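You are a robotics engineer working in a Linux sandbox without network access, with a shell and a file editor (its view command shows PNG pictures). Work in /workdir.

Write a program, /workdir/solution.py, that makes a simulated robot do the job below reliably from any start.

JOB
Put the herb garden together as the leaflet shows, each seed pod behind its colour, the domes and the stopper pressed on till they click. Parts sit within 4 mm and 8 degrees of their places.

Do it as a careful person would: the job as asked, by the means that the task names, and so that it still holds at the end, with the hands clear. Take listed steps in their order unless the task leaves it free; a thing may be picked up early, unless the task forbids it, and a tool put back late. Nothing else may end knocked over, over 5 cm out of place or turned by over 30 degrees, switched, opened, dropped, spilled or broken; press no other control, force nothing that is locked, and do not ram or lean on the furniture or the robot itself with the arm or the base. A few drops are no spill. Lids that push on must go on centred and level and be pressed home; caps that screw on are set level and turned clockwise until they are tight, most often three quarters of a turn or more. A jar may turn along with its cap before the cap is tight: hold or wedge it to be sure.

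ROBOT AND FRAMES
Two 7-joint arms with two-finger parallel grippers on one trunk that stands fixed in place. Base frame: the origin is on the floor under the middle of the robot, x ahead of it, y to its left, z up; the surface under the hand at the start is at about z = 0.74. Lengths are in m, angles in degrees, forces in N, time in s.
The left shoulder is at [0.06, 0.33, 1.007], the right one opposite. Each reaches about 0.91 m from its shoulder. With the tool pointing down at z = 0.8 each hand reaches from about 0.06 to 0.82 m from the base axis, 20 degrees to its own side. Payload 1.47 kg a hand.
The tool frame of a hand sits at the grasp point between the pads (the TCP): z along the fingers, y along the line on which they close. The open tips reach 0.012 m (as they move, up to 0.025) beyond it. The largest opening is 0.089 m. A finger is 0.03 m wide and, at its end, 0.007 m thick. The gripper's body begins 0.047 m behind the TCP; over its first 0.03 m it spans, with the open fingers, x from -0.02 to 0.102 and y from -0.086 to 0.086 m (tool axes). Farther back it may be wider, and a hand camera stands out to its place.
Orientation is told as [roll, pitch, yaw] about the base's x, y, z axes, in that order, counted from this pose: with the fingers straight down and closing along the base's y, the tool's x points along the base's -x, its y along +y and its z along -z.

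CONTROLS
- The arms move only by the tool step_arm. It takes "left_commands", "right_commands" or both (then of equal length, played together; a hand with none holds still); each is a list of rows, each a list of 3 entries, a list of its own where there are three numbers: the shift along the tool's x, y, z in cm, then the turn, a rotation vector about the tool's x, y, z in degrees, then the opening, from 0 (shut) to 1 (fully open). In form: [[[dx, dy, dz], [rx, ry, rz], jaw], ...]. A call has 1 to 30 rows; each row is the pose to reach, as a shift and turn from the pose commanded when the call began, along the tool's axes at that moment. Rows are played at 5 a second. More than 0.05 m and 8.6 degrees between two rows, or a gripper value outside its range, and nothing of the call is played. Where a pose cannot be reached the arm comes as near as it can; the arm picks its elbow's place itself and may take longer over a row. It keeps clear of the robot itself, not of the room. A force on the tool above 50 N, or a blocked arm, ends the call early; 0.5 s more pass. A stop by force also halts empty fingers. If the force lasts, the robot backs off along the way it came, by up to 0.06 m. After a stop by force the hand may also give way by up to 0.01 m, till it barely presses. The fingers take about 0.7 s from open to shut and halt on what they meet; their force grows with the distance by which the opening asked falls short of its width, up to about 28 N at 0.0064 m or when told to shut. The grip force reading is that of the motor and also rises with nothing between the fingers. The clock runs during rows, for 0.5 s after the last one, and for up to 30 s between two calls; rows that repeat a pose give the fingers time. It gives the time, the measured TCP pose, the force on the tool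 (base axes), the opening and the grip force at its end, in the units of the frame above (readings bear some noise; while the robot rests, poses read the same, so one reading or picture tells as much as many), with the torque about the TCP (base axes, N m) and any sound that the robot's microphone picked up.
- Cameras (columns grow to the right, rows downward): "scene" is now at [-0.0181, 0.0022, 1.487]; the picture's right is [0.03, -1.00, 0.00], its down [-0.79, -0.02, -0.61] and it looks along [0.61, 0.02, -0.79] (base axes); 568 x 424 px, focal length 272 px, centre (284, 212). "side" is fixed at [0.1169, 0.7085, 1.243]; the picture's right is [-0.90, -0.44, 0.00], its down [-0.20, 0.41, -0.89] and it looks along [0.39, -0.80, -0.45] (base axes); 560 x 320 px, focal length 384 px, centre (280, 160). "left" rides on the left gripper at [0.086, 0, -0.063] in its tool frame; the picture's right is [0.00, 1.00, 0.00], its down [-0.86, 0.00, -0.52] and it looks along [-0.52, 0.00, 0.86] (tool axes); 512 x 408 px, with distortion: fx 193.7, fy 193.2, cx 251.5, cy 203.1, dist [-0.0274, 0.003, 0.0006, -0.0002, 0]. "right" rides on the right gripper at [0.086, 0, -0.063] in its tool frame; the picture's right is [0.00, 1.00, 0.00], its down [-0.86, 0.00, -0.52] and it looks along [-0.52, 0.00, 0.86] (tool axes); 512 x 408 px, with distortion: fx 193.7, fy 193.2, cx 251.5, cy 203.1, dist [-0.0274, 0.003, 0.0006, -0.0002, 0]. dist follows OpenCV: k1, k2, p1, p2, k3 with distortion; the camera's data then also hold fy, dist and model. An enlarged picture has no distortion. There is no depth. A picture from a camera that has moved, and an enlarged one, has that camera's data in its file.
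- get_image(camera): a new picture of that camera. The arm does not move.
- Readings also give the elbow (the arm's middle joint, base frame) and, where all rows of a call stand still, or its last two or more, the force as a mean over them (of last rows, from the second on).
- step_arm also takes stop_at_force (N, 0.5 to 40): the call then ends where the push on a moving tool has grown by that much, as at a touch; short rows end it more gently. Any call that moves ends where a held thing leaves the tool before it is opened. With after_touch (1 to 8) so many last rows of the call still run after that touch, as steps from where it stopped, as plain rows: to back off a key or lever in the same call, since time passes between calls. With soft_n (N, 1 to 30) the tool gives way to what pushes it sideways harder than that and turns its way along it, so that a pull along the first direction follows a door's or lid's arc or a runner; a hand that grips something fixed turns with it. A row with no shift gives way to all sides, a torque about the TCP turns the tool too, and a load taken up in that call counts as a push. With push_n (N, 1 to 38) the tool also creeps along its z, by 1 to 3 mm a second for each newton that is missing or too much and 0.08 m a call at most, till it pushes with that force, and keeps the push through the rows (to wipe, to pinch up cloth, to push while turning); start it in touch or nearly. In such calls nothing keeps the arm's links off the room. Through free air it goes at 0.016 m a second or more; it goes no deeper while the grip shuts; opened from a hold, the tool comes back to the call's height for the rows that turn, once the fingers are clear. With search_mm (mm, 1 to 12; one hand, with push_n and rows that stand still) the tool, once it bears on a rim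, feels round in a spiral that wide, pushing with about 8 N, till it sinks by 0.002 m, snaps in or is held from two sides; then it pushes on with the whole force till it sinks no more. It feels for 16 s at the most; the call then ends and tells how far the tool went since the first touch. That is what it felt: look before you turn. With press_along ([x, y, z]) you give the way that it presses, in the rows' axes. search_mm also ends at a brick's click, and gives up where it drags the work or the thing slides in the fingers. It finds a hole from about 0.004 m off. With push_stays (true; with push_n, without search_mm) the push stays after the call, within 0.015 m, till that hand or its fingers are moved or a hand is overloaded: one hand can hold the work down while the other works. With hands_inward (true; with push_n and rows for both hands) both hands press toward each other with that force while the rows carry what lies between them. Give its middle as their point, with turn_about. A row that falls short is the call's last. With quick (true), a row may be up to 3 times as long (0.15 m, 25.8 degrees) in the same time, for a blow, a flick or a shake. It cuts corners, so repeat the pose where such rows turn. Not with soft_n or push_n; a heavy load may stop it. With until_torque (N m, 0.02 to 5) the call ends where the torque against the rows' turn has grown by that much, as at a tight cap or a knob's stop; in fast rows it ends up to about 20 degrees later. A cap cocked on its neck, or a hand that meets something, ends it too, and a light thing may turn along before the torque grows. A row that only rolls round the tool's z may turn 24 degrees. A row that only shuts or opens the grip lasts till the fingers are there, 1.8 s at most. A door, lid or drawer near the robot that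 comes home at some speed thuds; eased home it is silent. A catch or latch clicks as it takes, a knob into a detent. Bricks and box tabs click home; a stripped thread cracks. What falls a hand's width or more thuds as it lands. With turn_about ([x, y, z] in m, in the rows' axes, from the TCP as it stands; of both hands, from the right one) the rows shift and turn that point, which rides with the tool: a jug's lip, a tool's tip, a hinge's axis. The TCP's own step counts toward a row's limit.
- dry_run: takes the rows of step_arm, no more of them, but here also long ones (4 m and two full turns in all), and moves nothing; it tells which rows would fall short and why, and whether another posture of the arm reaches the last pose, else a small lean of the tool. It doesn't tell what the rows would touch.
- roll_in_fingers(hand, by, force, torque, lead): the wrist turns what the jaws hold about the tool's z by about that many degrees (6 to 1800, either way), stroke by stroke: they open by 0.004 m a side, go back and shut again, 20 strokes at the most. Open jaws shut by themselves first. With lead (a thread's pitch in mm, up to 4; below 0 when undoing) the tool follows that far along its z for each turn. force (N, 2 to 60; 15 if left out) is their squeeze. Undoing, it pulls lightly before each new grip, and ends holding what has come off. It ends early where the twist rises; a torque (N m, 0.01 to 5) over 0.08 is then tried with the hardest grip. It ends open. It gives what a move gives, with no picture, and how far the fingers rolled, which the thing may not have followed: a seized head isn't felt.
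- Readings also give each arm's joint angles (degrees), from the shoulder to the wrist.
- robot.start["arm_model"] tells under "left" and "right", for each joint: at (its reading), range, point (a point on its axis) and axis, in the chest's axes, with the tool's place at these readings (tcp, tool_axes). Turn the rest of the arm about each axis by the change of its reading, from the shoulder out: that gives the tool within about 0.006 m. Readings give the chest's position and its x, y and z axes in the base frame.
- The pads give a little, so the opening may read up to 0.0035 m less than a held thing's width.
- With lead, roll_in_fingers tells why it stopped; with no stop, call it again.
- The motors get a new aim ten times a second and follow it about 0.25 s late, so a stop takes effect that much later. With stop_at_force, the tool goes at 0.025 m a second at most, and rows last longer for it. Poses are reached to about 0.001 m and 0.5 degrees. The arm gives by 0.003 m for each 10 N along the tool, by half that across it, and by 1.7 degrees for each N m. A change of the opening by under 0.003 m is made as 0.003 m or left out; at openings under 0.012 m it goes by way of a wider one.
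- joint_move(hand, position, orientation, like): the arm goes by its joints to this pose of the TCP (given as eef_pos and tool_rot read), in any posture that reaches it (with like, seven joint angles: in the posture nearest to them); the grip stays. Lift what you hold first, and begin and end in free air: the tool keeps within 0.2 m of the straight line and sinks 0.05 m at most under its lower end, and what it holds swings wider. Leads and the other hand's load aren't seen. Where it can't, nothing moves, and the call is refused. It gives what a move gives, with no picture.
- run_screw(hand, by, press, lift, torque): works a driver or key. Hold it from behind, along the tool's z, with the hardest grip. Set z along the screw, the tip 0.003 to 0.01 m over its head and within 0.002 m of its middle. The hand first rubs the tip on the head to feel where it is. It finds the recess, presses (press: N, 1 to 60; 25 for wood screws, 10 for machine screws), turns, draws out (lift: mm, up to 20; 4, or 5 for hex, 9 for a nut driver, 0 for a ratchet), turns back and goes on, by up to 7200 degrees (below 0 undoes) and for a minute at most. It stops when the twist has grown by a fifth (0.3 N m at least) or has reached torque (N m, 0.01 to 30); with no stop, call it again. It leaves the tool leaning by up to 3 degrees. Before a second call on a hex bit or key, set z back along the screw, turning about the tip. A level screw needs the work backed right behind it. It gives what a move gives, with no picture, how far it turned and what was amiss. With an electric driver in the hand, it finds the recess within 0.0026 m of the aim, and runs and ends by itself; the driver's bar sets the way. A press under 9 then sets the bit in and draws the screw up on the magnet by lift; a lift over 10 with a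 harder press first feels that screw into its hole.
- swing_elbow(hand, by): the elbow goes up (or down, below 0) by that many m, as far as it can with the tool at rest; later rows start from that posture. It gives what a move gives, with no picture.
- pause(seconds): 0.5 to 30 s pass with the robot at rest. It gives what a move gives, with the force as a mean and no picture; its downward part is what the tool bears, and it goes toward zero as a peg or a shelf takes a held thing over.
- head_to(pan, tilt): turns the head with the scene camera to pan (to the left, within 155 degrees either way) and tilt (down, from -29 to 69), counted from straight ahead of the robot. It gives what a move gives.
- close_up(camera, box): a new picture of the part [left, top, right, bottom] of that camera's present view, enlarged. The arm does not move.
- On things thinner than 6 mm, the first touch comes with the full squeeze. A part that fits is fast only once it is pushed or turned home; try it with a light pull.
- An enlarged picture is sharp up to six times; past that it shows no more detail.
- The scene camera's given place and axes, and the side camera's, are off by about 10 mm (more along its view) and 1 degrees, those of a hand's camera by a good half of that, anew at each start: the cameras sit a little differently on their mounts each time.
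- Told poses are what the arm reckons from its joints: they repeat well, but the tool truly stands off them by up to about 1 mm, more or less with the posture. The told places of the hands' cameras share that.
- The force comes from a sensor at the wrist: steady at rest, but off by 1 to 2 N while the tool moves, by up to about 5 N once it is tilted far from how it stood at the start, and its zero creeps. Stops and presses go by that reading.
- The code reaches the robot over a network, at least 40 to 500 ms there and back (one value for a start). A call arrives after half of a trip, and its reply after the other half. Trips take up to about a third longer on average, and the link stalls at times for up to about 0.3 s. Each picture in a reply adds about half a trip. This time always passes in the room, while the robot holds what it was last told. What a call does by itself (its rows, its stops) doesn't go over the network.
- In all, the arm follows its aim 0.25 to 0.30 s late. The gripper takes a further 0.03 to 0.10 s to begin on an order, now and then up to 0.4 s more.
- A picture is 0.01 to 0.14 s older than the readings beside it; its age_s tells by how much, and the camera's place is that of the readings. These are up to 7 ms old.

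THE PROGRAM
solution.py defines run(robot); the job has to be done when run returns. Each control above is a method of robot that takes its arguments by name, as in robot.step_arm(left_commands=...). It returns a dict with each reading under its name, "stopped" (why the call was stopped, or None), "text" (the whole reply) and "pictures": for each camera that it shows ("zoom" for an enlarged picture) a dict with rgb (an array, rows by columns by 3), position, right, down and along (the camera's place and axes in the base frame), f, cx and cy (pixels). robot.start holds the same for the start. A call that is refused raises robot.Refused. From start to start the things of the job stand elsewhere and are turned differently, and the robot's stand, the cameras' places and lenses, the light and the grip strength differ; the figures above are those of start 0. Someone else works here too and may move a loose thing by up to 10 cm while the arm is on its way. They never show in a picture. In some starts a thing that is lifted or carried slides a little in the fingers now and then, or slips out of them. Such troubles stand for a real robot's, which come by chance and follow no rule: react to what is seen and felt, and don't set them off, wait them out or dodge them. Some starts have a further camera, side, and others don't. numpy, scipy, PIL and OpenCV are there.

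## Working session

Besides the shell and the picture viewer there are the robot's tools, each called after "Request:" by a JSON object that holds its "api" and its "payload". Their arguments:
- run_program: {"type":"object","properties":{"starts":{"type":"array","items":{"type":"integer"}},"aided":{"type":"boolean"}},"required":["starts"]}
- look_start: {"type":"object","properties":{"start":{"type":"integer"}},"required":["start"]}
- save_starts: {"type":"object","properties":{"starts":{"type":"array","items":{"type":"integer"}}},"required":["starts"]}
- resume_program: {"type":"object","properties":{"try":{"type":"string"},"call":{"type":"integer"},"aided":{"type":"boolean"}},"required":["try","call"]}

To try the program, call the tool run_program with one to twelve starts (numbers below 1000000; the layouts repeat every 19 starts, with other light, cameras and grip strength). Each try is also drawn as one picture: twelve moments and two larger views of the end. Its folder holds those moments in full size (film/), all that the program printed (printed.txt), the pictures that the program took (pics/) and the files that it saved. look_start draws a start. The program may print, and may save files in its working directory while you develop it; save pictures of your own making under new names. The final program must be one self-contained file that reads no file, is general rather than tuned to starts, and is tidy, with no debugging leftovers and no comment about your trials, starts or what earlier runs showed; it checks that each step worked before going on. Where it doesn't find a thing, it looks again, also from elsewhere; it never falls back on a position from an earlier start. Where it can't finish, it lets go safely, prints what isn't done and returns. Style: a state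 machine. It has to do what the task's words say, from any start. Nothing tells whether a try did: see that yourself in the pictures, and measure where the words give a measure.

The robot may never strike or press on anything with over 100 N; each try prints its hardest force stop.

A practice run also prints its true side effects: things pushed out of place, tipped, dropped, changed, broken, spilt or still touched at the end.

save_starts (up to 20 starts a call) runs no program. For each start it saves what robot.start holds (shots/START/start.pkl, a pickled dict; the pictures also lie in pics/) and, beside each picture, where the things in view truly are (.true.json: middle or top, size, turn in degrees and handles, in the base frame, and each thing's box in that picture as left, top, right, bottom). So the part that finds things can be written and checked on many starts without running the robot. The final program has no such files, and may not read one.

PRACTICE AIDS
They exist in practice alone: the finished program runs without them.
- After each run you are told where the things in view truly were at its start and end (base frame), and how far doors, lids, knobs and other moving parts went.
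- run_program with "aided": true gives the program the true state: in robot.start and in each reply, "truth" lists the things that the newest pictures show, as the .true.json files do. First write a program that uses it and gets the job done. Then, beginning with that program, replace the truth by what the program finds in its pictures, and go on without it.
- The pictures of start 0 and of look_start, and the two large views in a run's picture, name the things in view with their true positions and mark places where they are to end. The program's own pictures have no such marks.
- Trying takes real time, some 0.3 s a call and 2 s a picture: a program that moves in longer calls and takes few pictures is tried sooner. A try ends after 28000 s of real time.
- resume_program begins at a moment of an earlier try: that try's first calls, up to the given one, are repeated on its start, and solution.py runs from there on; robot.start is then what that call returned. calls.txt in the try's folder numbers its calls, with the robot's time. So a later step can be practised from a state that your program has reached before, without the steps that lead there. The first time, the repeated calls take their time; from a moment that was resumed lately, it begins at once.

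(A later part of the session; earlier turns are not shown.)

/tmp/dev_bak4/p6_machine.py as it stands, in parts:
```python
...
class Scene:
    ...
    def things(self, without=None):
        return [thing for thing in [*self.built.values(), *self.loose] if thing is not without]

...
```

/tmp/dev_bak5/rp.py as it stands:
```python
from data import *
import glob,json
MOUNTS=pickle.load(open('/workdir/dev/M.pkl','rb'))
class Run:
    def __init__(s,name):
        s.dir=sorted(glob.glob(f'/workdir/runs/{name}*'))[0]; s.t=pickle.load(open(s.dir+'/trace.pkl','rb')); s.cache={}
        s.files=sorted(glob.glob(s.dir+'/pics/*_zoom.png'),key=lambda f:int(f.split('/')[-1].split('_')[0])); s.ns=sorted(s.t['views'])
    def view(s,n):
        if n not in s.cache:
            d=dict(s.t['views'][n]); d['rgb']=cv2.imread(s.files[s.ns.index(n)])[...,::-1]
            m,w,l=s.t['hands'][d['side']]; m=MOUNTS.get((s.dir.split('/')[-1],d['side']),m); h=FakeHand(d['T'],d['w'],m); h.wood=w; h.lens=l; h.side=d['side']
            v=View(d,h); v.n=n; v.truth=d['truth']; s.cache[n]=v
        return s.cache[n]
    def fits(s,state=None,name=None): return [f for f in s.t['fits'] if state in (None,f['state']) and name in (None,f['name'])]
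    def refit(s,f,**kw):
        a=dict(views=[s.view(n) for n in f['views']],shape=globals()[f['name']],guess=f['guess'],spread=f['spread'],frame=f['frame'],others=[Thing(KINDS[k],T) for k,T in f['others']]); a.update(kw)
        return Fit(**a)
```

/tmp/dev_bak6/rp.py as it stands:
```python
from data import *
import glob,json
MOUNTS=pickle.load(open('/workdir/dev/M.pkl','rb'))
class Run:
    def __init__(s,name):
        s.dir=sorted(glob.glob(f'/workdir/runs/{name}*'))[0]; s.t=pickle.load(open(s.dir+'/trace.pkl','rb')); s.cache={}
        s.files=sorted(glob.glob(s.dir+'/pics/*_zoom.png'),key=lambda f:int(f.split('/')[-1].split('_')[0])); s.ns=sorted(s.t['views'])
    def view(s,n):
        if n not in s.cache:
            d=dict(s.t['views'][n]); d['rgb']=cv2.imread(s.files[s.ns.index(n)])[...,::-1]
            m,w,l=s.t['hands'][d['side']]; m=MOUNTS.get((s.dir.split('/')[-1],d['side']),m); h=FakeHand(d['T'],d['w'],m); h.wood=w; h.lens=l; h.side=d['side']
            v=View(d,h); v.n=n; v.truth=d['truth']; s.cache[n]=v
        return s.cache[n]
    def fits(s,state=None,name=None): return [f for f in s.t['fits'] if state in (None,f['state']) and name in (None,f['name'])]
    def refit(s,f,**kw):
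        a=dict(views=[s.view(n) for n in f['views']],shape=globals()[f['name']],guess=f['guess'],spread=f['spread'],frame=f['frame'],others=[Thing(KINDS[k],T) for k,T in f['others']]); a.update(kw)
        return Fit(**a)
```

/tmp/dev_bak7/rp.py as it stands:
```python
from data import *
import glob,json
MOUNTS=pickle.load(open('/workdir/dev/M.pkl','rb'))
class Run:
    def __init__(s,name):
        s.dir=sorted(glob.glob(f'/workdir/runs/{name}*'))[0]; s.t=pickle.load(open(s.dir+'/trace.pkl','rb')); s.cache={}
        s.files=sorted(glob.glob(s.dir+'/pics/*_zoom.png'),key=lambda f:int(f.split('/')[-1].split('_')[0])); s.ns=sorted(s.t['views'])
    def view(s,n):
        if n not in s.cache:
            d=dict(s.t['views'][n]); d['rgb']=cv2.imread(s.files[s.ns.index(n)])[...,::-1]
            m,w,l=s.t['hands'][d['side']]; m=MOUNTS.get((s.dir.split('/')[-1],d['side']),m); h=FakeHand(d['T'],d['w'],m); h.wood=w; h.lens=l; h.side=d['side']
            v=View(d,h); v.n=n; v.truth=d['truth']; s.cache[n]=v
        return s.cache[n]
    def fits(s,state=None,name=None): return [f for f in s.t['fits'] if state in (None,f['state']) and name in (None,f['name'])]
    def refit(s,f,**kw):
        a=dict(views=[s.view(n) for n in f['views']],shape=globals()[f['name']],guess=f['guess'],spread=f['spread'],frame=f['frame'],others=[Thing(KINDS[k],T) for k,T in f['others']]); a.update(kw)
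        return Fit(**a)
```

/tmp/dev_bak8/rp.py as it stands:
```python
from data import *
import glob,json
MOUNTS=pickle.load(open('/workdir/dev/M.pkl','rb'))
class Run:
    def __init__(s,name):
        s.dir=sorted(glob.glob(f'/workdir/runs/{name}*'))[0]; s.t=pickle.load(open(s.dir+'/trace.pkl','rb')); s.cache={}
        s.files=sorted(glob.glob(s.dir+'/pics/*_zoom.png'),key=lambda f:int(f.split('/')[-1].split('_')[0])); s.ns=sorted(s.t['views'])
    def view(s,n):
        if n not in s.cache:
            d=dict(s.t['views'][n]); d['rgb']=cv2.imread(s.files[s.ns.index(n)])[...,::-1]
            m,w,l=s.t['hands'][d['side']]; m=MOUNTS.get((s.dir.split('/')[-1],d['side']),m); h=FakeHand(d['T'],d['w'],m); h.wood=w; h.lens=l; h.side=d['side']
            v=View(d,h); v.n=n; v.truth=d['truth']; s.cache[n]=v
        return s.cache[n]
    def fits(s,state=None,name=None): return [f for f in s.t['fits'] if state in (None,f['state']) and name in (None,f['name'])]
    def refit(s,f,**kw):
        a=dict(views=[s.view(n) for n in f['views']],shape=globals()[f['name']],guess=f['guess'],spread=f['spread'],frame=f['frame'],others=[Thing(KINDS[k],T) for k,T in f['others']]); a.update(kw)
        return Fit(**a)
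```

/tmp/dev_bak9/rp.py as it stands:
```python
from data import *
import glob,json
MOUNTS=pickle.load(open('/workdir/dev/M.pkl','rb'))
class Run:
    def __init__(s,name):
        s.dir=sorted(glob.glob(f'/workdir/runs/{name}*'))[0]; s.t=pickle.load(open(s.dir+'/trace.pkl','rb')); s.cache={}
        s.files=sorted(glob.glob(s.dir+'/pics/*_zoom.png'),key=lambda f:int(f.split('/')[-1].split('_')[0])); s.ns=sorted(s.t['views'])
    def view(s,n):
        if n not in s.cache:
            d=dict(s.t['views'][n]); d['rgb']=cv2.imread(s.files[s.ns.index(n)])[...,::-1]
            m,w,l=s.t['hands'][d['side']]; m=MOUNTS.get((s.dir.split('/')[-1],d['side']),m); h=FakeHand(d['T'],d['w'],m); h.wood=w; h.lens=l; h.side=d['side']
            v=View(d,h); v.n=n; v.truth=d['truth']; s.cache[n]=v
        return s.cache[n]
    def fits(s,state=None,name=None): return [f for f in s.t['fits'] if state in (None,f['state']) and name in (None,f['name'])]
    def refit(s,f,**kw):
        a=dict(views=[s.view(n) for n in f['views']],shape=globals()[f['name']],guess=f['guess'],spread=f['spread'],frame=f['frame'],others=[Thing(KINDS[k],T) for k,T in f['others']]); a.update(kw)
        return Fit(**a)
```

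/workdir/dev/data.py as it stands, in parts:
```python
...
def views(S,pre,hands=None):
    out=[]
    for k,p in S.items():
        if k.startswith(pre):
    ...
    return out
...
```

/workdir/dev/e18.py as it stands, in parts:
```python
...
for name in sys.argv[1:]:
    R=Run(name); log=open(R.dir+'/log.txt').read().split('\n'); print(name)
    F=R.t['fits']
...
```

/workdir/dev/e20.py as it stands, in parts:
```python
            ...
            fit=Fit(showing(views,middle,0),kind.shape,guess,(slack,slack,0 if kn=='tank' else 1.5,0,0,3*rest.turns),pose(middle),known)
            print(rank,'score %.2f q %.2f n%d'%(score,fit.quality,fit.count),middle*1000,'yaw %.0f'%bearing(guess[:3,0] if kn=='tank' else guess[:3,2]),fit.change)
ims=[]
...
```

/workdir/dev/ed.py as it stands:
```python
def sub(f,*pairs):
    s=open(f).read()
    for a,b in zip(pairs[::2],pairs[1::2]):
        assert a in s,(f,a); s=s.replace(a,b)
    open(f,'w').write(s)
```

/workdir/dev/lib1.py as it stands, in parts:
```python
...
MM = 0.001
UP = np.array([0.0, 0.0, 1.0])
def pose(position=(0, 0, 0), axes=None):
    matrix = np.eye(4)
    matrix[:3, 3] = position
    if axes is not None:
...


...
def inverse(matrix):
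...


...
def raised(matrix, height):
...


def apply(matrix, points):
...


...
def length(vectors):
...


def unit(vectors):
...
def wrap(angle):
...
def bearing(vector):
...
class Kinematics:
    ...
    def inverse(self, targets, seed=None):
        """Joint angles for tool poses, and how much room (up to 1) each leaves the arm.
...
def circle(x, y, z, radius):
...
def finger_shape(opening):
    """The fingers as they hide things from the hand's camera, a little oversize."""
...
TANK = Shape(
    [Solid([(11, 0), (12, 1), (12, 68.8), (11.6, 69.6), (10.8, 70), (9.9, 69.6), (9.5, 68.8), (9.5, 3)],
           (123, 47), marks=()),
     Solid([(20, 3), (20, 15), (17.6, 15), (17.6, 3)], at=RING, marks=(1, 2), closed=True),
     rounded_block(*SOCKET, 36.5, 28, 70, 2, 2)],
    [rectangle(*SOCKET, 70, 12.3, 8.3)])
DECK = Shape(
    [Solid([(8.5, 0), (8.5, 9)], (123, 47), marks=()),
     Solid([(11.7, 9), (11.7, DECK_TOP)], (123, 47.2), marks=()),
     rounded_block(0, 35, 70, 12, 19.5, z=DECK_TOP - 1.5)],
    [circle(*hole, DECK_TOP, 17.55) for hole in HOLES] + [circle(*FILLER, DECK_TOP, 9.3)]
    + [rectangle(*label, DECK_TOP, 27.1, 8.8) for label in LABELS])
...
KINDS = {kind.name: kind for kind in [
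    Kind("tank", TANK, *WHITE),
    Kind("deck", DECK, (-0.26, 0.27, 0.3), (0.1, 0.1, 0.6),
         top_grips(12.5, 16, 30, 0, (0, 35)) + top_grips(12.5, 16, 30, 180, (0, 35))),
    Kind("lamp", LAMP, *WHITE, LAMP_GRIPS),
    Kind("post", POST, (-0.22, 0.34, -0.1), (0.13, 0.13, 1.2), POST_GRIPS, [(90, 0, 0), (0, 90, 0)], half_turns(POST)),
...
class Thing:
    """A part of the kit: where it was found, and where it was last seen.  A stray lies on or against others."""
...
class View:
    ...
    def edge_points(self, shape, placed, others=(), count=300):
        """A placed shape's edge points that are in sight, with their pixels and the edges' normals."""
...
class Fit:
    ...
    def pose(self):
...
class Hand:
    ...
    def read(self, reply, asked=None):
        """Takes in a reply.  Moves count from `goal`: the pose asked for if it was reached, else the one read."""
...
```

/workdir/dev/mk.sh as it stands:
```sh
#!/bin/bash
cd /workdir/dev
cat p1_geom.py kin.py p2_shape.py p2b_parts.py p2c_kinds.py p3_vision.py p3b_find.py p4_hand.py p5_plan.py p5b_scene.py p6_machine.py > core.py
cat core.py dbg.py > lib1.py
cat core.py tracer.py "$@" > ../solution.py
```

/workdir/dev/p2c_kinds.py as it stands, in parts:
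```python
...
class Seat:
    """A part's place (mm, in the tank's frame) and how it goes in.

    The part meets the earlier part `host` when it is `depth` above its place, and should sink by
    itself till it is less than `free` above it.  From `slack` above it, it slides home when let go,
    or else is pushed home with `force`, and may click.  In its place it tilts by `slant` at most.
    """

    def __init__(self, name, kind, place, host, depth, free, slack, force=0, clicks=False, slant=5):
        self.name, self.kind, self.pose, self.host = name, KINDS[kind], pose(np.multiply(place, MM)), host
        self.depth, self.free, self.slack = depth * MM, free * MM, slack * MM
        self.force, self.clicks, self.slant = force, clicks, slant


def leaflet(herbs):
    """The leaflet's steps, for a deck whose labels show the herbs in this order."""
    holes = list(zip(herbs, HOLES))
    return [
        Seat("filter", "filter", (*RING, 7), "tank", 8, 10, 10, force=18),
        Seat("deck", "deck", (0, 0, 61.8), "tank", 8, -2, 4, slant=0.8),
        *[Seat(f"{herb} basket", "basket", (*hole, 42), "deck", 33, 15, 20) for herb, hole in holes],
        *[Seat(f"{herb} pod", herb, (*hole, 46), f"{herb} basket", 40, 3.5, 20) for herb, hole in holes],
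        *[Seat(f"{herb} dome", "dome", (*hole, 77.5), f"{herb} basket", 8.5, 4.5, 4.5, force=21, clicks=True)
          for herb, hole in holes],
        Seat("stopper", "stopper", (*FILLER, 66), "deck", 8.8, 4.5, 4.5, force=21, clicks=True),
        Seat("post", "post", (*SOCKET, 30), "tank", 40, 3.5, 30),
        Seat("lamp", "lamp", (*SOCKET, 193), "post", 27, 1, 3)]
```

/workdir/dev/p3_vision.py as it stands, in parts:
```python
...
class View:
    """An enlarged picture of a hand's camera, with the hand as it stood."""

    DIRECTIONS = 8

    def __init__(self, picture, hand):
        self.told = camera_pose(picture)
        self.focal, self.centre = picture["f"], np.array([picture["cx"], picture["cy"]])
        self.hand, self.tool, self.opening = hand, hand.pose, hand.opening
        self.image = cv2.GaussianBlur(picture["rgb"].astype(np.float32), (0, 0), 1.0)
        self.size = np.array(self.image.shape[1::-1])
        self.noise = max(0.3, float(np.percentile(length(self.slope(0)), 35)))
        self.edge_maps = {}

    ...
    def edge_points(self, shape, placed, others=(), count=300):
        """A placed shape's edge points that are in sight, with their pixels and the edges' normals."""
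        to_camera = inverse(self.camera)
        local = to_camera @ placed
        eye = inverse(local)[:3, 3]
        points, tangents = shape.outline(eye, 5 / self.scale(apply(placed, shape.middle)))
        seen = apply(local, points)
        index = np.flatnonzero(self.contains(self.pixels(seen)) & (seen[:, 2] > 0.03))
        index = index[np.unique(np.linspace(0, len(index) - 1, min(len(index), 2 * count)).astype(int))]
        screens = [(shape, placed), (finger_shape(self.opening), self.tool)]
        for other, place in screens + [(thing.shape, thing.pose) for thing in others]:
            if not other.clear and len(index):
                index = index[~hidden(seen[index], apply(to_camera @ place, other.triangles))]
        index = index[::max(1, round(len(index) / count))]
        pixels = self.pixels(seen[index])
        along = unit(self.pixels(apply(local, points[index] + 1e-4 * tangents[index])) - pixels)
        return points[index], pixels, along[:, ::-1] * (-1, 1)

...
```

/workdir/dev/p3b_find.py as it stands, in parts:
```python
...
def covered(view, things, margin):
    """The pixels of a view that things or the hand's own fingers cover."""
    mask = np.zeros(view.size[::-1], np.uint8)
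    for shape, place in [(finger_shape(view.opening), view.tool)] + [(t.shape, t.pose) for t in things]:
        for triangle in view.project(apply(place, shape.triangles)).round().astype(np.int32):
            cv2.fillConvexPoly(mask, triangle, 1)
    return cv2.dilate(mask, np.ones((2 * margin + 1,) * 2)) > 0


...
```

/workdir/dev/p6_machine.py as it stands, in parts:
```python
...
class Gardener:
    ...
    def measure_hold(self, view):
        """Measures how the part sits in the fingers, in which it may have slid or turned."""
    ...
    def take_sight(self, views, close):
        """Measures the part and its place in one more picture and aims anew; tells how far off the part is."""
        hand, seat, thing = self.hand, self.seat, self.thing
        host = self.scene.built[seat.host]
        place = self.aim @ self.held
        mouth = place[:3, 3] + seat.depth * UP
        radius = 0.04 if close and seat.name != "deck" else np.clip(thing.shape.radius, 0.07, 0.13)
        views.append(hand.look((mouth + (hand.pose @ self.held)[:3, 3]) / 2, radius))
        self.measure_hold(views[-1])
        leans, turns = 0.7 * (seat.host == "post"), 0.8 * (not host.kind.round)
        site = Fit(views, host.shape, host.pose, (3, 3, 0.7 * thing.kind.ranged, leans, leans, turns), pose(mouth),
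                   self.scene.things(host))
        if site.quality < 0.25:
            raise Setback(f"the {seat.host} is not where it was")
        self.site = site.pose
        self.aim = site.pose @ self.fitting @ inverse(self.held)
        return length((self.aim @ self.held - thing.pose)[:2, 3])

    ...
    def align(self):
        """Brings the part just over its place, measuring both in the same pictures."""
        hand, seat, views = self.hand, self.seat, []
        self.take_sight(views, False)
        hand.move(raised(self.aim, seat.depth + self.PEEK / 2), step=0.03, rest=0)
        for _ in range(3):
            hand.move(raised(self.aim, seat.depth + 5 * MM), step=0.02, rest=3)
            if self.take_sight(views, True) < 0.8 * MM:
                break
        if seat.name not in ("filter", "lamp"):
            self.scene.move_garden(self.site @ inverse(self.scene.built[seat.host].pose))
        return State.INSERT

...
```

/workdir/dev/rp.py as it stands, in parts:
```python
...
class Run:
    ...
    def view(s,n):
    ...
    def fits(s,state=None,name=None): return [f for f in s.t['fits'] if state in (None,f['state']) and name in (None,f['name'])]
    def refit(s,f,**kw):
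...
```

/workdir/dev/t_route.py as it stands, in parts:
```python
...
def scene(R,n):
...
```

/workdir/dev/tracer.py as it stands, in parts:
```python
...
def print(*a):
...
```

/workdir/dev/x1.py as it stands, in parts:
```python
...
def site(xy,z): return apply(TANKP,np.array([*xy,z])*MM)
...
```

View /tmp/m.png

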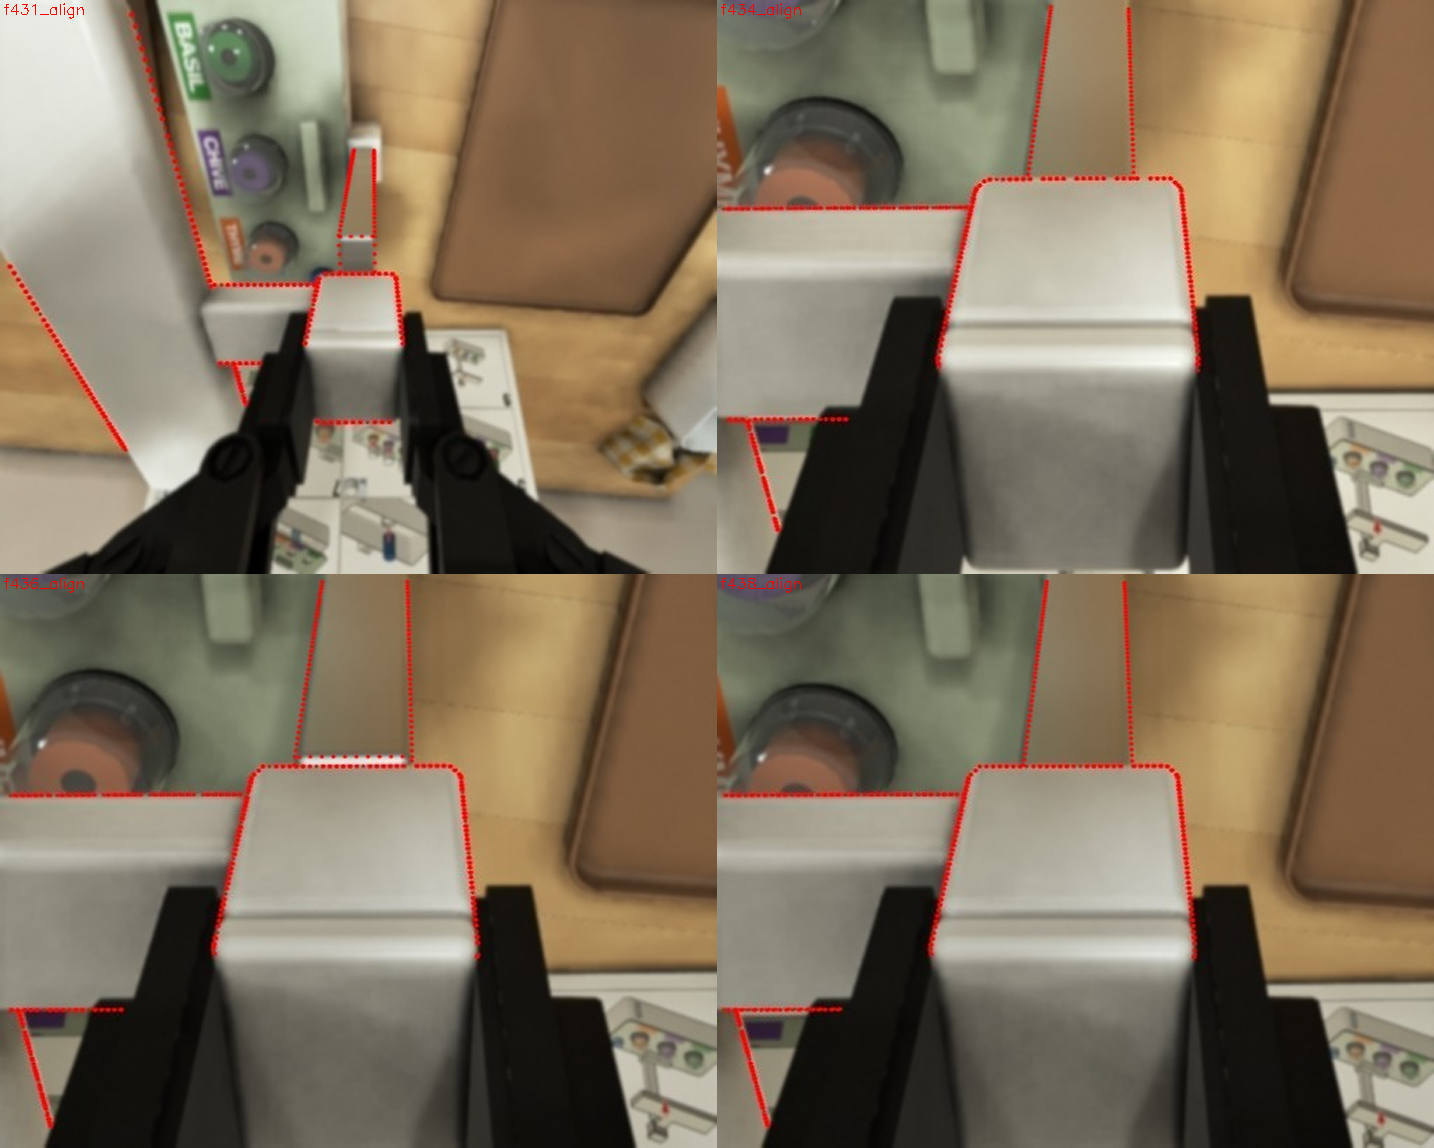

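```bash
cd /workdir/dev; python - <<'E'
from ed import sub
sub('p3_vision.py','''        self.hand, self.tool, self.opening = hand, hand.pose, hand.opening
''','''        self.hand, self.screens = hand, [(finger_shape(hand.opening), hand.pose)]
''','''        screens = [(shape, placed), (finger_shape(self.opening), self.tool)]
        for other, place in screens + [(thing.shape, thing.pose) for thing in others]:
''','''        for other, place in [(shape, placed), *self.screens, *((thing.shape, thing.pose) for thing in others)]:
''','''    """An enlarged picture of a hand's camera, with the hand as it stood."""''','''    """An enlarged picture of a hand's camera; `screens` are the shapes that ride with the hand, as they stood."""''')
sub('p3b_find.py','[(finger_shape(view.opening), view.tool)] + [(t.shape, t.pose) for t in things]','view.screens + [(thing.shape, thing.pose) for thing in things]')
sub('p6_machine.py','''        self.measure_hold(views[-1])
        leans''','''        self.measure_hold(views[-1])
        views[-1].screens.append((thing.shape, thing.pose))
        leans''','''                   self.scene.things(host))
        if site.quality''','''                   self.scene.things(host, thing))
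        if site.quality''')
E
grep -n 'view\.tool\|view\.opening\|self\.tool\b\|\.tool, ' p3*.py p5*.py p6*.py dbg.py data.py tracer.py | head; ./mk.sh
cat > e29.py <<'E'
from rp import *
np.set_printoptions(precision=1,suppress=True,linewidth=220)
host=sys.argv[1]
for name in sys.argv[2:]:
    R=Run(name); F=R.fits(); out=[]; held={}
    for i,f in enumerate(F):
        if f['state'] not in ('align','feel'): continue
        last=i+1==len(F) or F[i+1]['n']!=f['n']
        if not last or f['name']!=host: continue
        own=[g for g in F if g['n']==f['n']][:-1]; S=globals()[own[0]['name']]
        j=[k for k,(nm,T) in enumerate(f['others']) if KINDS[nm].shape is S and any(np.allclose(T,g['pose']) for g in own)][0]
        R.view(f['n']).screens.append((S,f['others'][j][1]))
        g=R.refit(f,others=[Thing(KINDS[k],T) for m,(k,T) in enumerate(f['others']) if m!=j])
        tool=R.t['views'][f['n']]['T']; ax=unit(tool[:3,0]*(1,1,0)); A=np.array([ax,np.cross(UP,ax),UP]); m=f['frame'][:3,3]
        d=lambda P: 1000*A@(apply(P@inverse(f['guess']),m)-m)
        out.append(('\n   ' if len(f['views'])==1 else '')+'%s %.2f>%s %.2f'%(d(f['pose']),f['q'],d(g.pose),g.quality))
    print(name,' | '.join(out))
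E
python e29.py POST 039_start10{0,1,2,3,4,5,6,7} 037_start{55,59,60,62,63,64,66} 036_start{39,46,49,51}
```

```text
p6_machine.py:284:        self.travel(raised(self.thing.pose @ self.grip.tool, self.HOVER), self.grip.opening)
039_start100 
   [-0.4  1.   0.1] 0.78>[-0.4  1.   0.1] 0.78 | [ 1.3  0.3 -0. ] 0.73>[0.9 0.3 0.5] 0.75 | [1.3 0.3 0. ] 0.77>[1.  0.3 0.5] 0.75
039_start101 
   [-1.1 -0.9 -0.1] 0.78>[-1.1 -0.9 -0.1] 0.78 | [-0.5 -1.1 -0. ] 0.81>[-0.7 -1.1  0.2] 0.81
039_start102 
   [ 0.1 -0.4  0. ] 0.69>[ 0.1 -0.4  0. ] 0.69 | [ 0.5 -0.5 -0. ] 0.80>[ 0.4 -0.5  0.1] 0.80
039_start103 
   [-0.9 -0.5  0. ] 0.76>[-0.9 -0.5  0. ] 0.76 | [-0.4 -0.7  0. ] 0.70>[-0.3 -0.7 -0. ] 0.74
039_start104 
   [0.4 0.4 0. ] 0.81>[0.4 0.4 0. ] 0.81 | [2.5 0.3 0.2] 0.86>[2.5 0.3 0.2] 0.83 | [ 2.6  0.3 -0. ] 0.80>[2.5 0.3 0.1] 0.79
039_start105 
   [-1.4 -0.2  0. ] 0.80>[-1.4 -0.2  0. ] 0.80 | [ 0.3 -0.4  0.1] 0.70>[-0.4 -0.4  1.2] 0.75 | [ 0.3 -0.3 -0.3] 0.74>[-0.1 -0.3  1. ] 0.78
039_start106 
   [-0.1 -0.4  0. ] 0.89>[-0.1 -0.4  0. ] 0.89 | [ 0.5 -0.5 -0. ] 0.90>[ 0.3 -0.5  0.2] 0.90
039_start107 
   [ 1.   1.4 -0.1] 0.67>[ 1.   1.4 -0.1] 0.67 | [-2.4  1.3 -0. ] 0.80>[-2.3  1.3 -0.1] 0.76 | [1.  1.7 0.5] 0.61>[0.9 1.7 0.5] 0.65 | [-2.5  1.4 -0. ] 0.77>[-1.6  1.3 -1.2] 0.75 | 
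   [-1.2  1.5  0. ] 0.77>[-1.2  1.5  0. ] 0.77 | [-2.6  1.3 -0. ] 0.82>[1.  1.5 0.4] 0.73 | [0.6 1.6 0.2] 0.65>[ 0.4  1.6 -0. ] 0.65 | [-2.8  1.4 -0. ] 0.77>[0.7 1.6 0.3] 0.66 | 
   [ 0.9  1.5 -0.1] 0.71>[ 0.9  1.5 -0.1] 0.71 | [-2.7  1.  -0. ] 0.71>[-2.6  1.1 -0. ] 0.69 | [0.8 1.4 0.5] 0.65>[-1.6  1.  -1. ] 0.68 | [-2.5  1.2 -0. ] 0.75>[-1.7  1.1 -1.1] 0.70
037_start55 
   [0.8 1.3 0.1] 0.67>[0.8 1.3 0.1] 0.67 | [-0.5  1.3 -0.5] 0.72>[-0.4  1.3 -0.5] 0.72 | [-0.4  1.4 -0.5] 0.74>[-0.3  1.4 -0.5] 0.73
037_start59 
   [0.2 0.6 0. ] 0.73>[0.2 0.6 0. ] 0.73 | [ 1.4  0.3 -0. ] 0.89>[1.4 0.4 0.2] 0.85
037_start60 
   [-0.   0.3 -0.1] 0.81>[-0.   0.3 -0.1] 0.81 | [-0.1 -0.1  0. ] 0.84>[-0.  -0.1 -0.1] 0.83
037_start62 
   [-1.1 -0.9 -0.1] 0.79>[-1.1 -0.9 -0.1] 0.79 | [ 1.4 -1.1 -0.1] 0.74>[ 0.7 -1.1  0.7] 0.77 | [ 1.2 -1.2 -0. ] 0.78>[ 0.8 -1.1  0.7] 0.76
037_start63 
   [-0.   0.7 -0.1] 0.70>[-0.   0.7 -0.1] 0.70 | [-0.1  0.7 -0. ] 0.72>[-0.   0.7 -0.1] 0.72
037_start64 
   [ 0.1  0.2 -0.1] 0.79>[ 0.1  0.2 -0.1] 0.79 | [ 1.2  0.4 -0.3] 0.81>[ 1.2  0.3 -0.3] 0.80 | [ 1.2  0.3 -0. ] 0.80>[ 1.3  0.3 -0.3] 0.80
037_start66 
   [-0.5  0.2  0.1] 0.74>[-0.5  0.2  0.1] 0.74 | [ 1.1 -0.2 -0. ] 0.74>[ 1.1 -0.2  0. ] 0.72 | [ 1.2 -0.2 -0. ] 0.71>[ 1.1 -0.2  0. ] 0.70
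036_start39 
   [ 0.1  1.  -0.2] 0.73>[ 0.1  1.  -0.2] 0.73 | [-0.2  0.9 -0.4] 0.78>[-0.1  0.9 -0.3] 0.78
036_start46 
   [ 0.9 -0.3 -0.1] 0.78>[ 0.9 -0.3 -0.1] 0.78 | [ 0.5 -0.5 -0. ] 0.78>[ 0.6 -0.5 -0.1] 0.78 | [ 0.6 -0.5 -0. ] 0.80>[ 0.7 -0.5 -0.1] 0.81
036_start49 
   [ 0.1 -0.7 -0. ] 0.85>[ 0.1 -0.7 -0. ] 0.85 | [ 0.5 -0.8 -0. ] 0.92>[ 0.4 -0.8  0.1] 0.90 | [-1.  -0.5  0. ] 0.63>[-0.5 -0.6 -0.2] 0.63 | [ 0.6 -0.7 -0.2] 0.68>[ 0.5 -0.7  0.2] 0.69 | 
   [-0.  -0.4  0. ] 0.88>[-0.  -0.4  0. ] 0.88 | [ 0.  -0.7  0. ] 0.85>[ 0.  -0.7  0. ] 0.84 | [-0.3 -0.6 -0. ] 0.69>[-0.2 -0.6 -0. ] 0.69 | 
   [-0.  -1.1  0. ] 0.92>[-0.  -1.1  0. ] 0.92 | [ 1.  -1.2 -0.7] 0.92>[ 0.5 -1.1  0.1] 0.93 | [ 0.7 -1.1 -0. ] 0.95>[ 0.6 -1.1  0.1] 0.93
036_start51 
   [0.2 0.  0.1] 0.79>[0.2 0.  0.1] 0.79 | [ 1.4 -0.4  1.2] 0.77>[ 1.4 -0.4  1.2] 0.74 | [ 1.8 -0.3 -0.2] 0.63>[ 1.2 -0.3  0.9] 0.65 | [ 1.6 -0.1  0.3] 0.67>[ 1.1 -0.2  0.8] 0.64
```

```bash
cd /workdir/dev; python - <<'E'
from ed import sub
sub('p2c_kinds.py','''    The part meets the earlier part `host` when it is `depth` above its place, and should sink by
    itself till it is less than `free` above it.  From `slack` above it, it slides home when let go,
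    or else is pushed home with `force`, and may click.  In its place it tilts by `slant` at most.
''','''    The part is lined up `gap` short of the earlier part `host`, meets it when it is `depth` above its
    place, and should sink by itself till it is less than `free` above it.  From `slack` above it, it
    slides home when let go, or else is pushed home with `force`, and may click.  In its place it tilts
    by `slant` at most.
''','clicks=False, slant=5):','clicks=False, slant=5, gap=5):',
'self.depth, self.free, self.slack = depth * MM, free * MM, slack * MM','self.gap, self.depth, self.free, self.slack = gap * MM, depth * MM, free * MM, slack * MM',
'"post", 27, 1, 3)]','"post", 27, 1, 3, gap=15)]')
sub('p6_machine.py','raised(self.aim, seat.depth + 5 * MM), step=0.02, rest=3)','raised(self.aim, seat.depth + seat.gap), step=0.02, rest=3)')
E
./mk.sh
cat > e30.py <<'E'
from rp import *
import collections
np.set_printoptions(precision=2,suppress=True,linewidth=220)
D=collections.defaultdict(list)
for name in sys.argv[1:]:
    R=Run(name); F=R.fits()
    for i,f in enumerate(F):
        if f['state']!='align' or not (i+1==len(F) or F[i+1]['n']!=f['n']) or f['name']=='POST': continue
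        own=[g for g in F if g['n']==f['n']][:-1]; S=globals()[own[0]['name']]
        j=[k for k,(nm,T) in enumerate(f['others']) if KINDS[nm].shape is S and any(np.allclose(T,g['pose']) for g in own)][0]
        R.view(f['n']).screens.append((S,f['others'][j][1]))
        if len(f['views'])<2: continue
        g=R.refit(f,others=[Thing(KINDS[k],T) for m,(k,T) in enumerate(f['others']) if m!=j])
        m=f['frame'][:3,3]; d=1000*(apply(g.pose@inverse(f['pose']),m)-m)
        D[own[0]['name']].append((length(d[:2]),abs(d[2]),f['q'],g.quality))
    R.cache.clear()
for k,v in D.items(): v=np.array(v); print(k,len(v),'mean',v.mean(0),'max',v[:,:2].max(0),'min q',v[:,2:].min(0))
E
python e30.py 039_start10{0,1,2,3} > /tmp/a.txt & python e30.py 039_start10{4,5,6,7} > /tmp/b.txt; wait; cat /tmp/a.txt /tmp/b.txt
```

```text
FILTER 5 mean [0.14 0.35 0.56 0.58] max [0.49 1.62] min q [0.54 0.57]
DECK 7 mean [0.68 0.08 0.8  0.68] max [1.01 0.12] min q [0.75 0.62]
BASKET 16 mean [0.02 0.02 0.71 0.74] max [0.13 0.09] min q [0.57 0.62]
POD 18 mean [0.01 0.02 0.62 0.62] max [0.02 0.05] min q [0.5  0.49]
DOME 12 mean [0.   0.   0.57 0.57] max [0. 0.] min q [0.5 0.5]
STOPPER 5 mean [0.05 0.04 0.79 0.78] max [0.16 0.15] min q [0.74 0.74]
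POST 10 mean [0.02 0.   0.74 0.75] max [0.05 0.  ] min q [0.55 0.56]
FILTER 8 mean [0.3  0.28 0.54 0.54] max [0.71 0.99] min q [0.51 0.51]
DECK 7 mean [1.04 0.17 0.8  0.7 ] max [1.43 0.31] min q [0.75 0.65]
BASKET 12 mean [0.04 0.03 0.73 0.77] max [0.39 0.16] min q [0.59 0.67]
POD 14 mean [0.01 0.03 0.64 0.64] max [0.02 0.06] min q [0.57 0.57]
DOME 14 mean [0.   0.   0.58 0.58] max [0. 0.] min q [0.52 0.52]
STOPPER 6 mean [0.07 0.07 0.67 0.67] max [0.16 0.15] min q [0.58 0.57]
POST 7 mean [0.25 0.   0.65 0.64] max [1.29 0.  ] min q [0.48 0.48]
```

```bash
cd /workdir/dev; cat > e31.py <<'E'
from rp import *
np.set_printoptions(precision=2,suppress=True,linewidth=220)
ims=[]
for name in sys.argv[1:]:
    R=Run(name); F=R.fits(); rows=[]
    fs=[f for i,f in enumerate(F) if f['state']=='align' and f['name']=='TANK' and F[i-1]['name']=='DECK']
    for f in fs:
        j=[k for k,(nm,T) in enumerate(f['others']) if nm=='deck'][0]; v=R.view(f['n']); v.screens.append((DECK,f['others'][j][1]))
        oth=[Thing(KINDS[k],T) for m,(k,T) in enumerate(f['others']) if m!=j]
        g=R.refit(f,views=[v],others=oth); a=R.refit(f,others=oth)
        d=lambda P:np.append(1000*(inverse(fs[-1]['pose'])@P)[:3,3],bearing((inverse(fs[-1]['pose'])@P)[:3,0]))
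        print(name,f['n'],'old',d(f['pose']),'%.2f'%f['q'],'alone',d(g.pose),'%.2f n%d'%(g.quality,g.count),'new',d(a.pose))
        if len(ims)<4 and f in (fs[0],fs[-1]) if False else len(ims)<4 and (f is fs[0] or f is fs[-1]):
            im=np.clip(v.image,0,255).astype('u1')[...,::-1].copy(); im=cv2.resize(im,None,fx=1.4,fy=1.4)
            for u,w in v.edge_points(TANK,fs[-1]['pose'],oth,150)[1]*1.4+0.2: cv2.circle(im,(int(u*16),int(w*16)),14,(0,0,255),-1,cv2.LINE_AA,4)
            ims.append(im)
    I=[l for l in open(R.dir+'/log.txt').read().split('== deck')[1].split('==')[0].split('\n') if 'insert' in l]; print('\n'.join(I))
cv2.imwrite('/tmp/m.png',np.vstack([np.hstack(ims[:2]),np.hstack(ims[2:4])]))
E
python e31.py 039_start10{4,5,0,1}
```

```text
039_start104 107 old [-0.74  0.69  0.11 -0.51] 0.62 alone [-0.74  0.69  0.11 -0.51] 0.62 n117 new [-0.74  0.69  0.11 -0.51]
039_start104 110 old [ 0.02 -0.05  0.04 -0.01] 0.77 alone [ 0.07 -0.1   0.33 -0.11] 0.79 n51 new [-0.7   0.41  0.35 -0.52]
039_start104 112 old [ 0.  0.  0. -0.] 0.75 alone [ 0.07 -0.1   0.3  -0.09] 0.74 n50 new [-0.74  0.24  0.31 -0.6 ]
    114 insert   lower True -> 7.3 F[ 0.1 -0.1  0.2]
    116 insert   press 5 idle[ 0.1  0.2 -1.6] moved[0.4 0.  0.4] F[-0.4 -0.2 -0.7]
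039_start105 106 old [ 1.78 -0.25  0.19  1.01] 0.67 alone [ 1.78 -0.25  0.19  1.01] 0.67 n98 new [ 1.78 -0.25  0.19  1.01]
039_start105 109 old [ 0.21  0.02 -0.01  0.08] 0.80 alone [-0.17  0.1  -0.33  0.12] 0.79 n49 new [ 1.62 -0.24  0.18  1.01]
039_start105 111 old [0. 0. 0. 0.] 0.77 alone [-0.3   0.23 -0.32  0.17] 0.79 n50 new [ 1.29 -0.02 -0.08  1.03]
    113 insert   lower True -> 7.0 F[-0.1  0.3  0.4]
    115 insert   press 5 idle[ 0.2  0.  -1.4] moved[0.2 0.2 0. ] F[ 0.   0.2 -0.5]
039_start100 105 old [-0.59  0.76 -0.07 -0.67] 0.66 alone [-0.59  0.76 -0.07 -0.67] 0.66 n125 new [-0.59  0.76 -0.07 -0.67]
039_start100 108 old [0.03 0.07 0.01 0.07] 0.79 alone [0.01 0.12 0.06 0.18] 0.76 n50 new [ 0.87 -0.14  0.12  0.53]
039_start100 110 old [0. 0. 0. 0.] 0.75 alone [ 0.21 -0.12  0.05  0.08] 0.78 n51 new [ 0.83 -0.16  0.11  0.5 ]
    112 insert   lower True -> 7.3 F[-1.2 -0.4 -0.4]
    114 insert   press 5 idle[-0.2 -0.3 -1.7] moved[-0.5  0.2  0.3] F[-0.5 -0.5 -1.3]
039_start101 107 old [ 1.1  -0.43  0.22  0.68] 0.67 alone [ 1.1  -0.43  0.22  0.68] 0.67 n121 new [ 1.1  -0.43  0.22  0.68]
039_start101 110 old [0. 0. 0. 0.] 0.76 alone [-0.12  0.03  0.03  0.  ] 0.69 n53 new [-0.13  0.14  0.01 -0.07]
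    112 insert   lower True -> 6.9 F[ 0.   0.  -0.1]
    114 insert   press 5 idle[ 0.   0.2 -1.5] moved[-0.2  0.9  0.1] F[ 0.1  0.3 -1.1]
```

View /tmp/m.png

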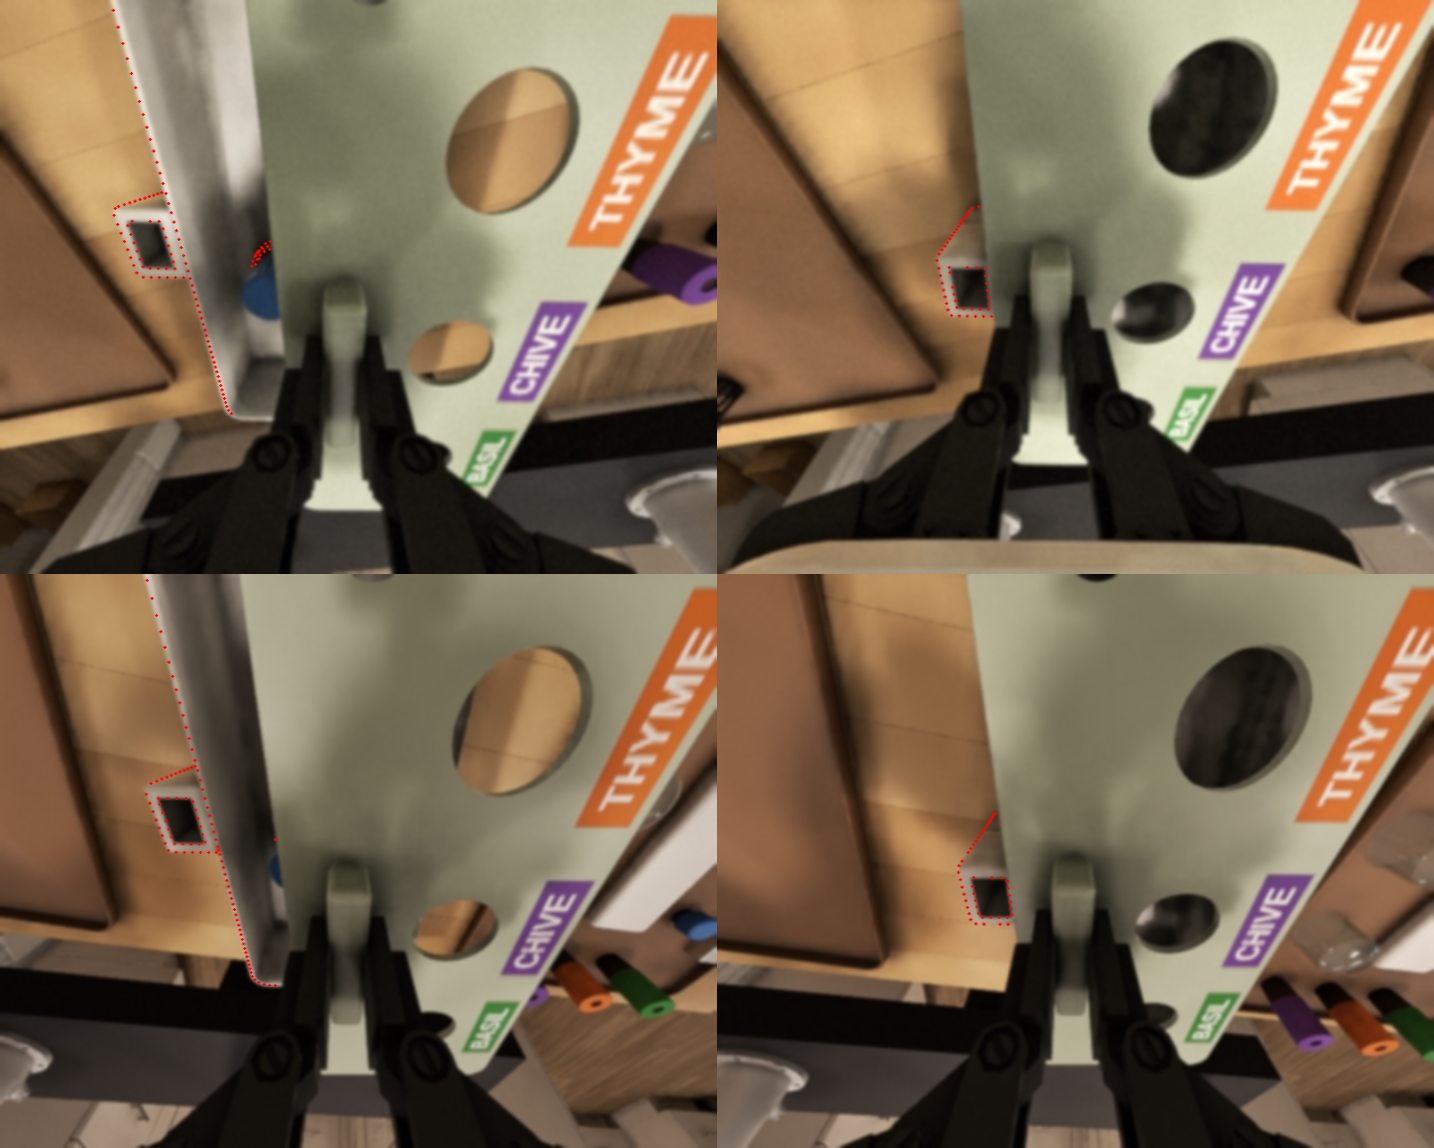

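```bash
cd /workdir/dev; cat > e32.py <<'E'
from rp import *
np.set_printoptions(precision=2,suppress=True,linewidth=220)
for d in sorted(glob.glob('/workdir/runs/03[5679]_start*')):
    R=Run(d.split('/')[-1]); F=R.fits()
    fs=[f for i,f in enumerate(F) if f['state']=='align' and f['name']=='TANK' and F[i-1]['name']=='DECK']
    if not fs: continue
    ft=[f for i,f in enumerate(F) if f['state']=='align' and f['name']=='TANK' and F[i-1]['name']=='FILTER']
    after=[f for f in F if f['state']=='align' and f['name']=='DECK' and f['n']>fs[-1]['n']]
    if not after: continue
    y=lambda P:wrap(bearing(P[:3,0])-bearing(fs[0]['guess'][:3,0]))
    sv=[f for f in F if f['state']=='survey' and f['name']=='DECK' and f['n']>fs[-1]['n']]
    ins=[l.split()[5] for l in open(R.dir+'/log.txt').read().split('== deck')[1].split('==')[0].split('\n') if 'insert' in l and 'lower' in l]
    print(d[14:],'filter %.2f peek %.2f close %.2f | after %.2f survey %.2f'%(y(ft[-1]['pose']),y(fs[0]['pose']),y(fs[-1]['pose']),y(after[0]['pose']),y(sv[0]['pose']) if sv else 9),ins)
E
python e32.py
```

```text
035_start38 filter -0.92 peek -0.37 close -0.05 | after -0.44 survey -0.32 ['7.1']
035_start44 filter 0.87 peek 1.01 close 0.07 | after 0.02 survey 0.29 ['7.0']
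035_start45 filter 0.51 peek 0.38 close 0.10 | after 0.20 survey 0.06 ['7.0']
035_start47 filter -0.05 peek -0.19 close 0.08 | after 0.14 survey 0.16 ['7.6']
035_start48 filter 0.05 peek -0.10 close -0.04 | after -0.08 survey -0.06 []
035_start50 filter -0.10 peek -0.06 close 0.12 | after 0.27 survey 0.20 ['7.2']
035_start54 filter 0.08 peek -1.05 close -0.06 | after -0.30 survey -0.18 ['7.3']
035_start56 filter -0.12 peek -0.23 close 0.22 | after 0.21 survey 0.20 ['7.2']
036_start39 filter 0.32 peek 0.33 close 0.37 | after 0.41 survey 0.38 ['7.0']
036_start46 filter 0.36 peek 0.59 close -0.13 | after -0.24 survey -0.08 []
036_start49 filter 0.06 peek 0.06 close 0.01 | after 0.23 survey 0.17 ['7.0']
036_start51 filter -0.52 peek 1.21 close -0.08 | after 0.17 survey 0.15 []
036_start52 filter 0.62 peek -0.95 close 0.35 | after 0.23 survey 0.33 ['7.2']
036_start53 filter -0.20 peek 1.01 close -0.20 | after 0.04 survey -0.02 ['7.2']
036_start57 filter -1.12 peek -0.51 close -0.12 | after -0.07 survey -0.16 ['7.1']
036_start67 filter -0.51 peek 1.37 close 0.10 | after 0.03 survey -0.24 ['6.7']
037_start55 filter 0.12 peek 0.21 close 0.35 | after 0.46 survey 0.56 []
037_start59 filter 0.68 peek 0.09 close 0.11 | after 0.12 survey 0.04 []
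037_start60 filter -0.76 peek -0.73 close 0.17 | after 0.29 survey 0.10 ['8.4']
037_start61 filter 0.13 peek -0.25 close -0.08 | after 0.08 survey -0.03 ['7.6']
037_start62 filter -0.13 peek -1.50 close -0.12 | after -0.35 survey -0.29 ['13.3', '7.6']
037_start63 filter -0.13 peek -0.31 close 0.01 | after 0.03 survey 0.03 ['7.2']
037_start64 filter -0.73 peek 0.20 close -0.01 | after 0.14 survey -0.26 ['7.0']
037_start66 filter 0.10 peek -0.40 close 0.27 | after 0.27 survey 0.26 []
039_start100 filter -0.76 peek -0.82 close -0.15 | after 0.06 survey 0.08 ['7.3']
039_start101 filter -0.35 peek 0.66 close -0.02 | after -0.26 survey -0.01 ['6.9']
039_start102 filter 0.33 peek -0.05 close -0.11 | after 0.17 survey 0.18 ['6.4']
039_start103 filter -0.91 peek -0.01 close 0.01 | after 0.21 survey 0.13 ['11.4', '7.2']
039_start104 filter -0.06 peek -0.28 close 0.23 | after 0.07 survey 0.14 ['7.3']
039_start105 filter -0.72 peek 1.00 close -0.01 | after 0.12 survey 0.13 ['7.0']
039_start106 filter -0.30 peek 0.61 close 0.34 | after 0.57 survey 0.43 ['6.9']
039_start107 filter -0.02 peek 1.09 close 0.11 | after 0.03 survey -0.12 ['7.2']
```

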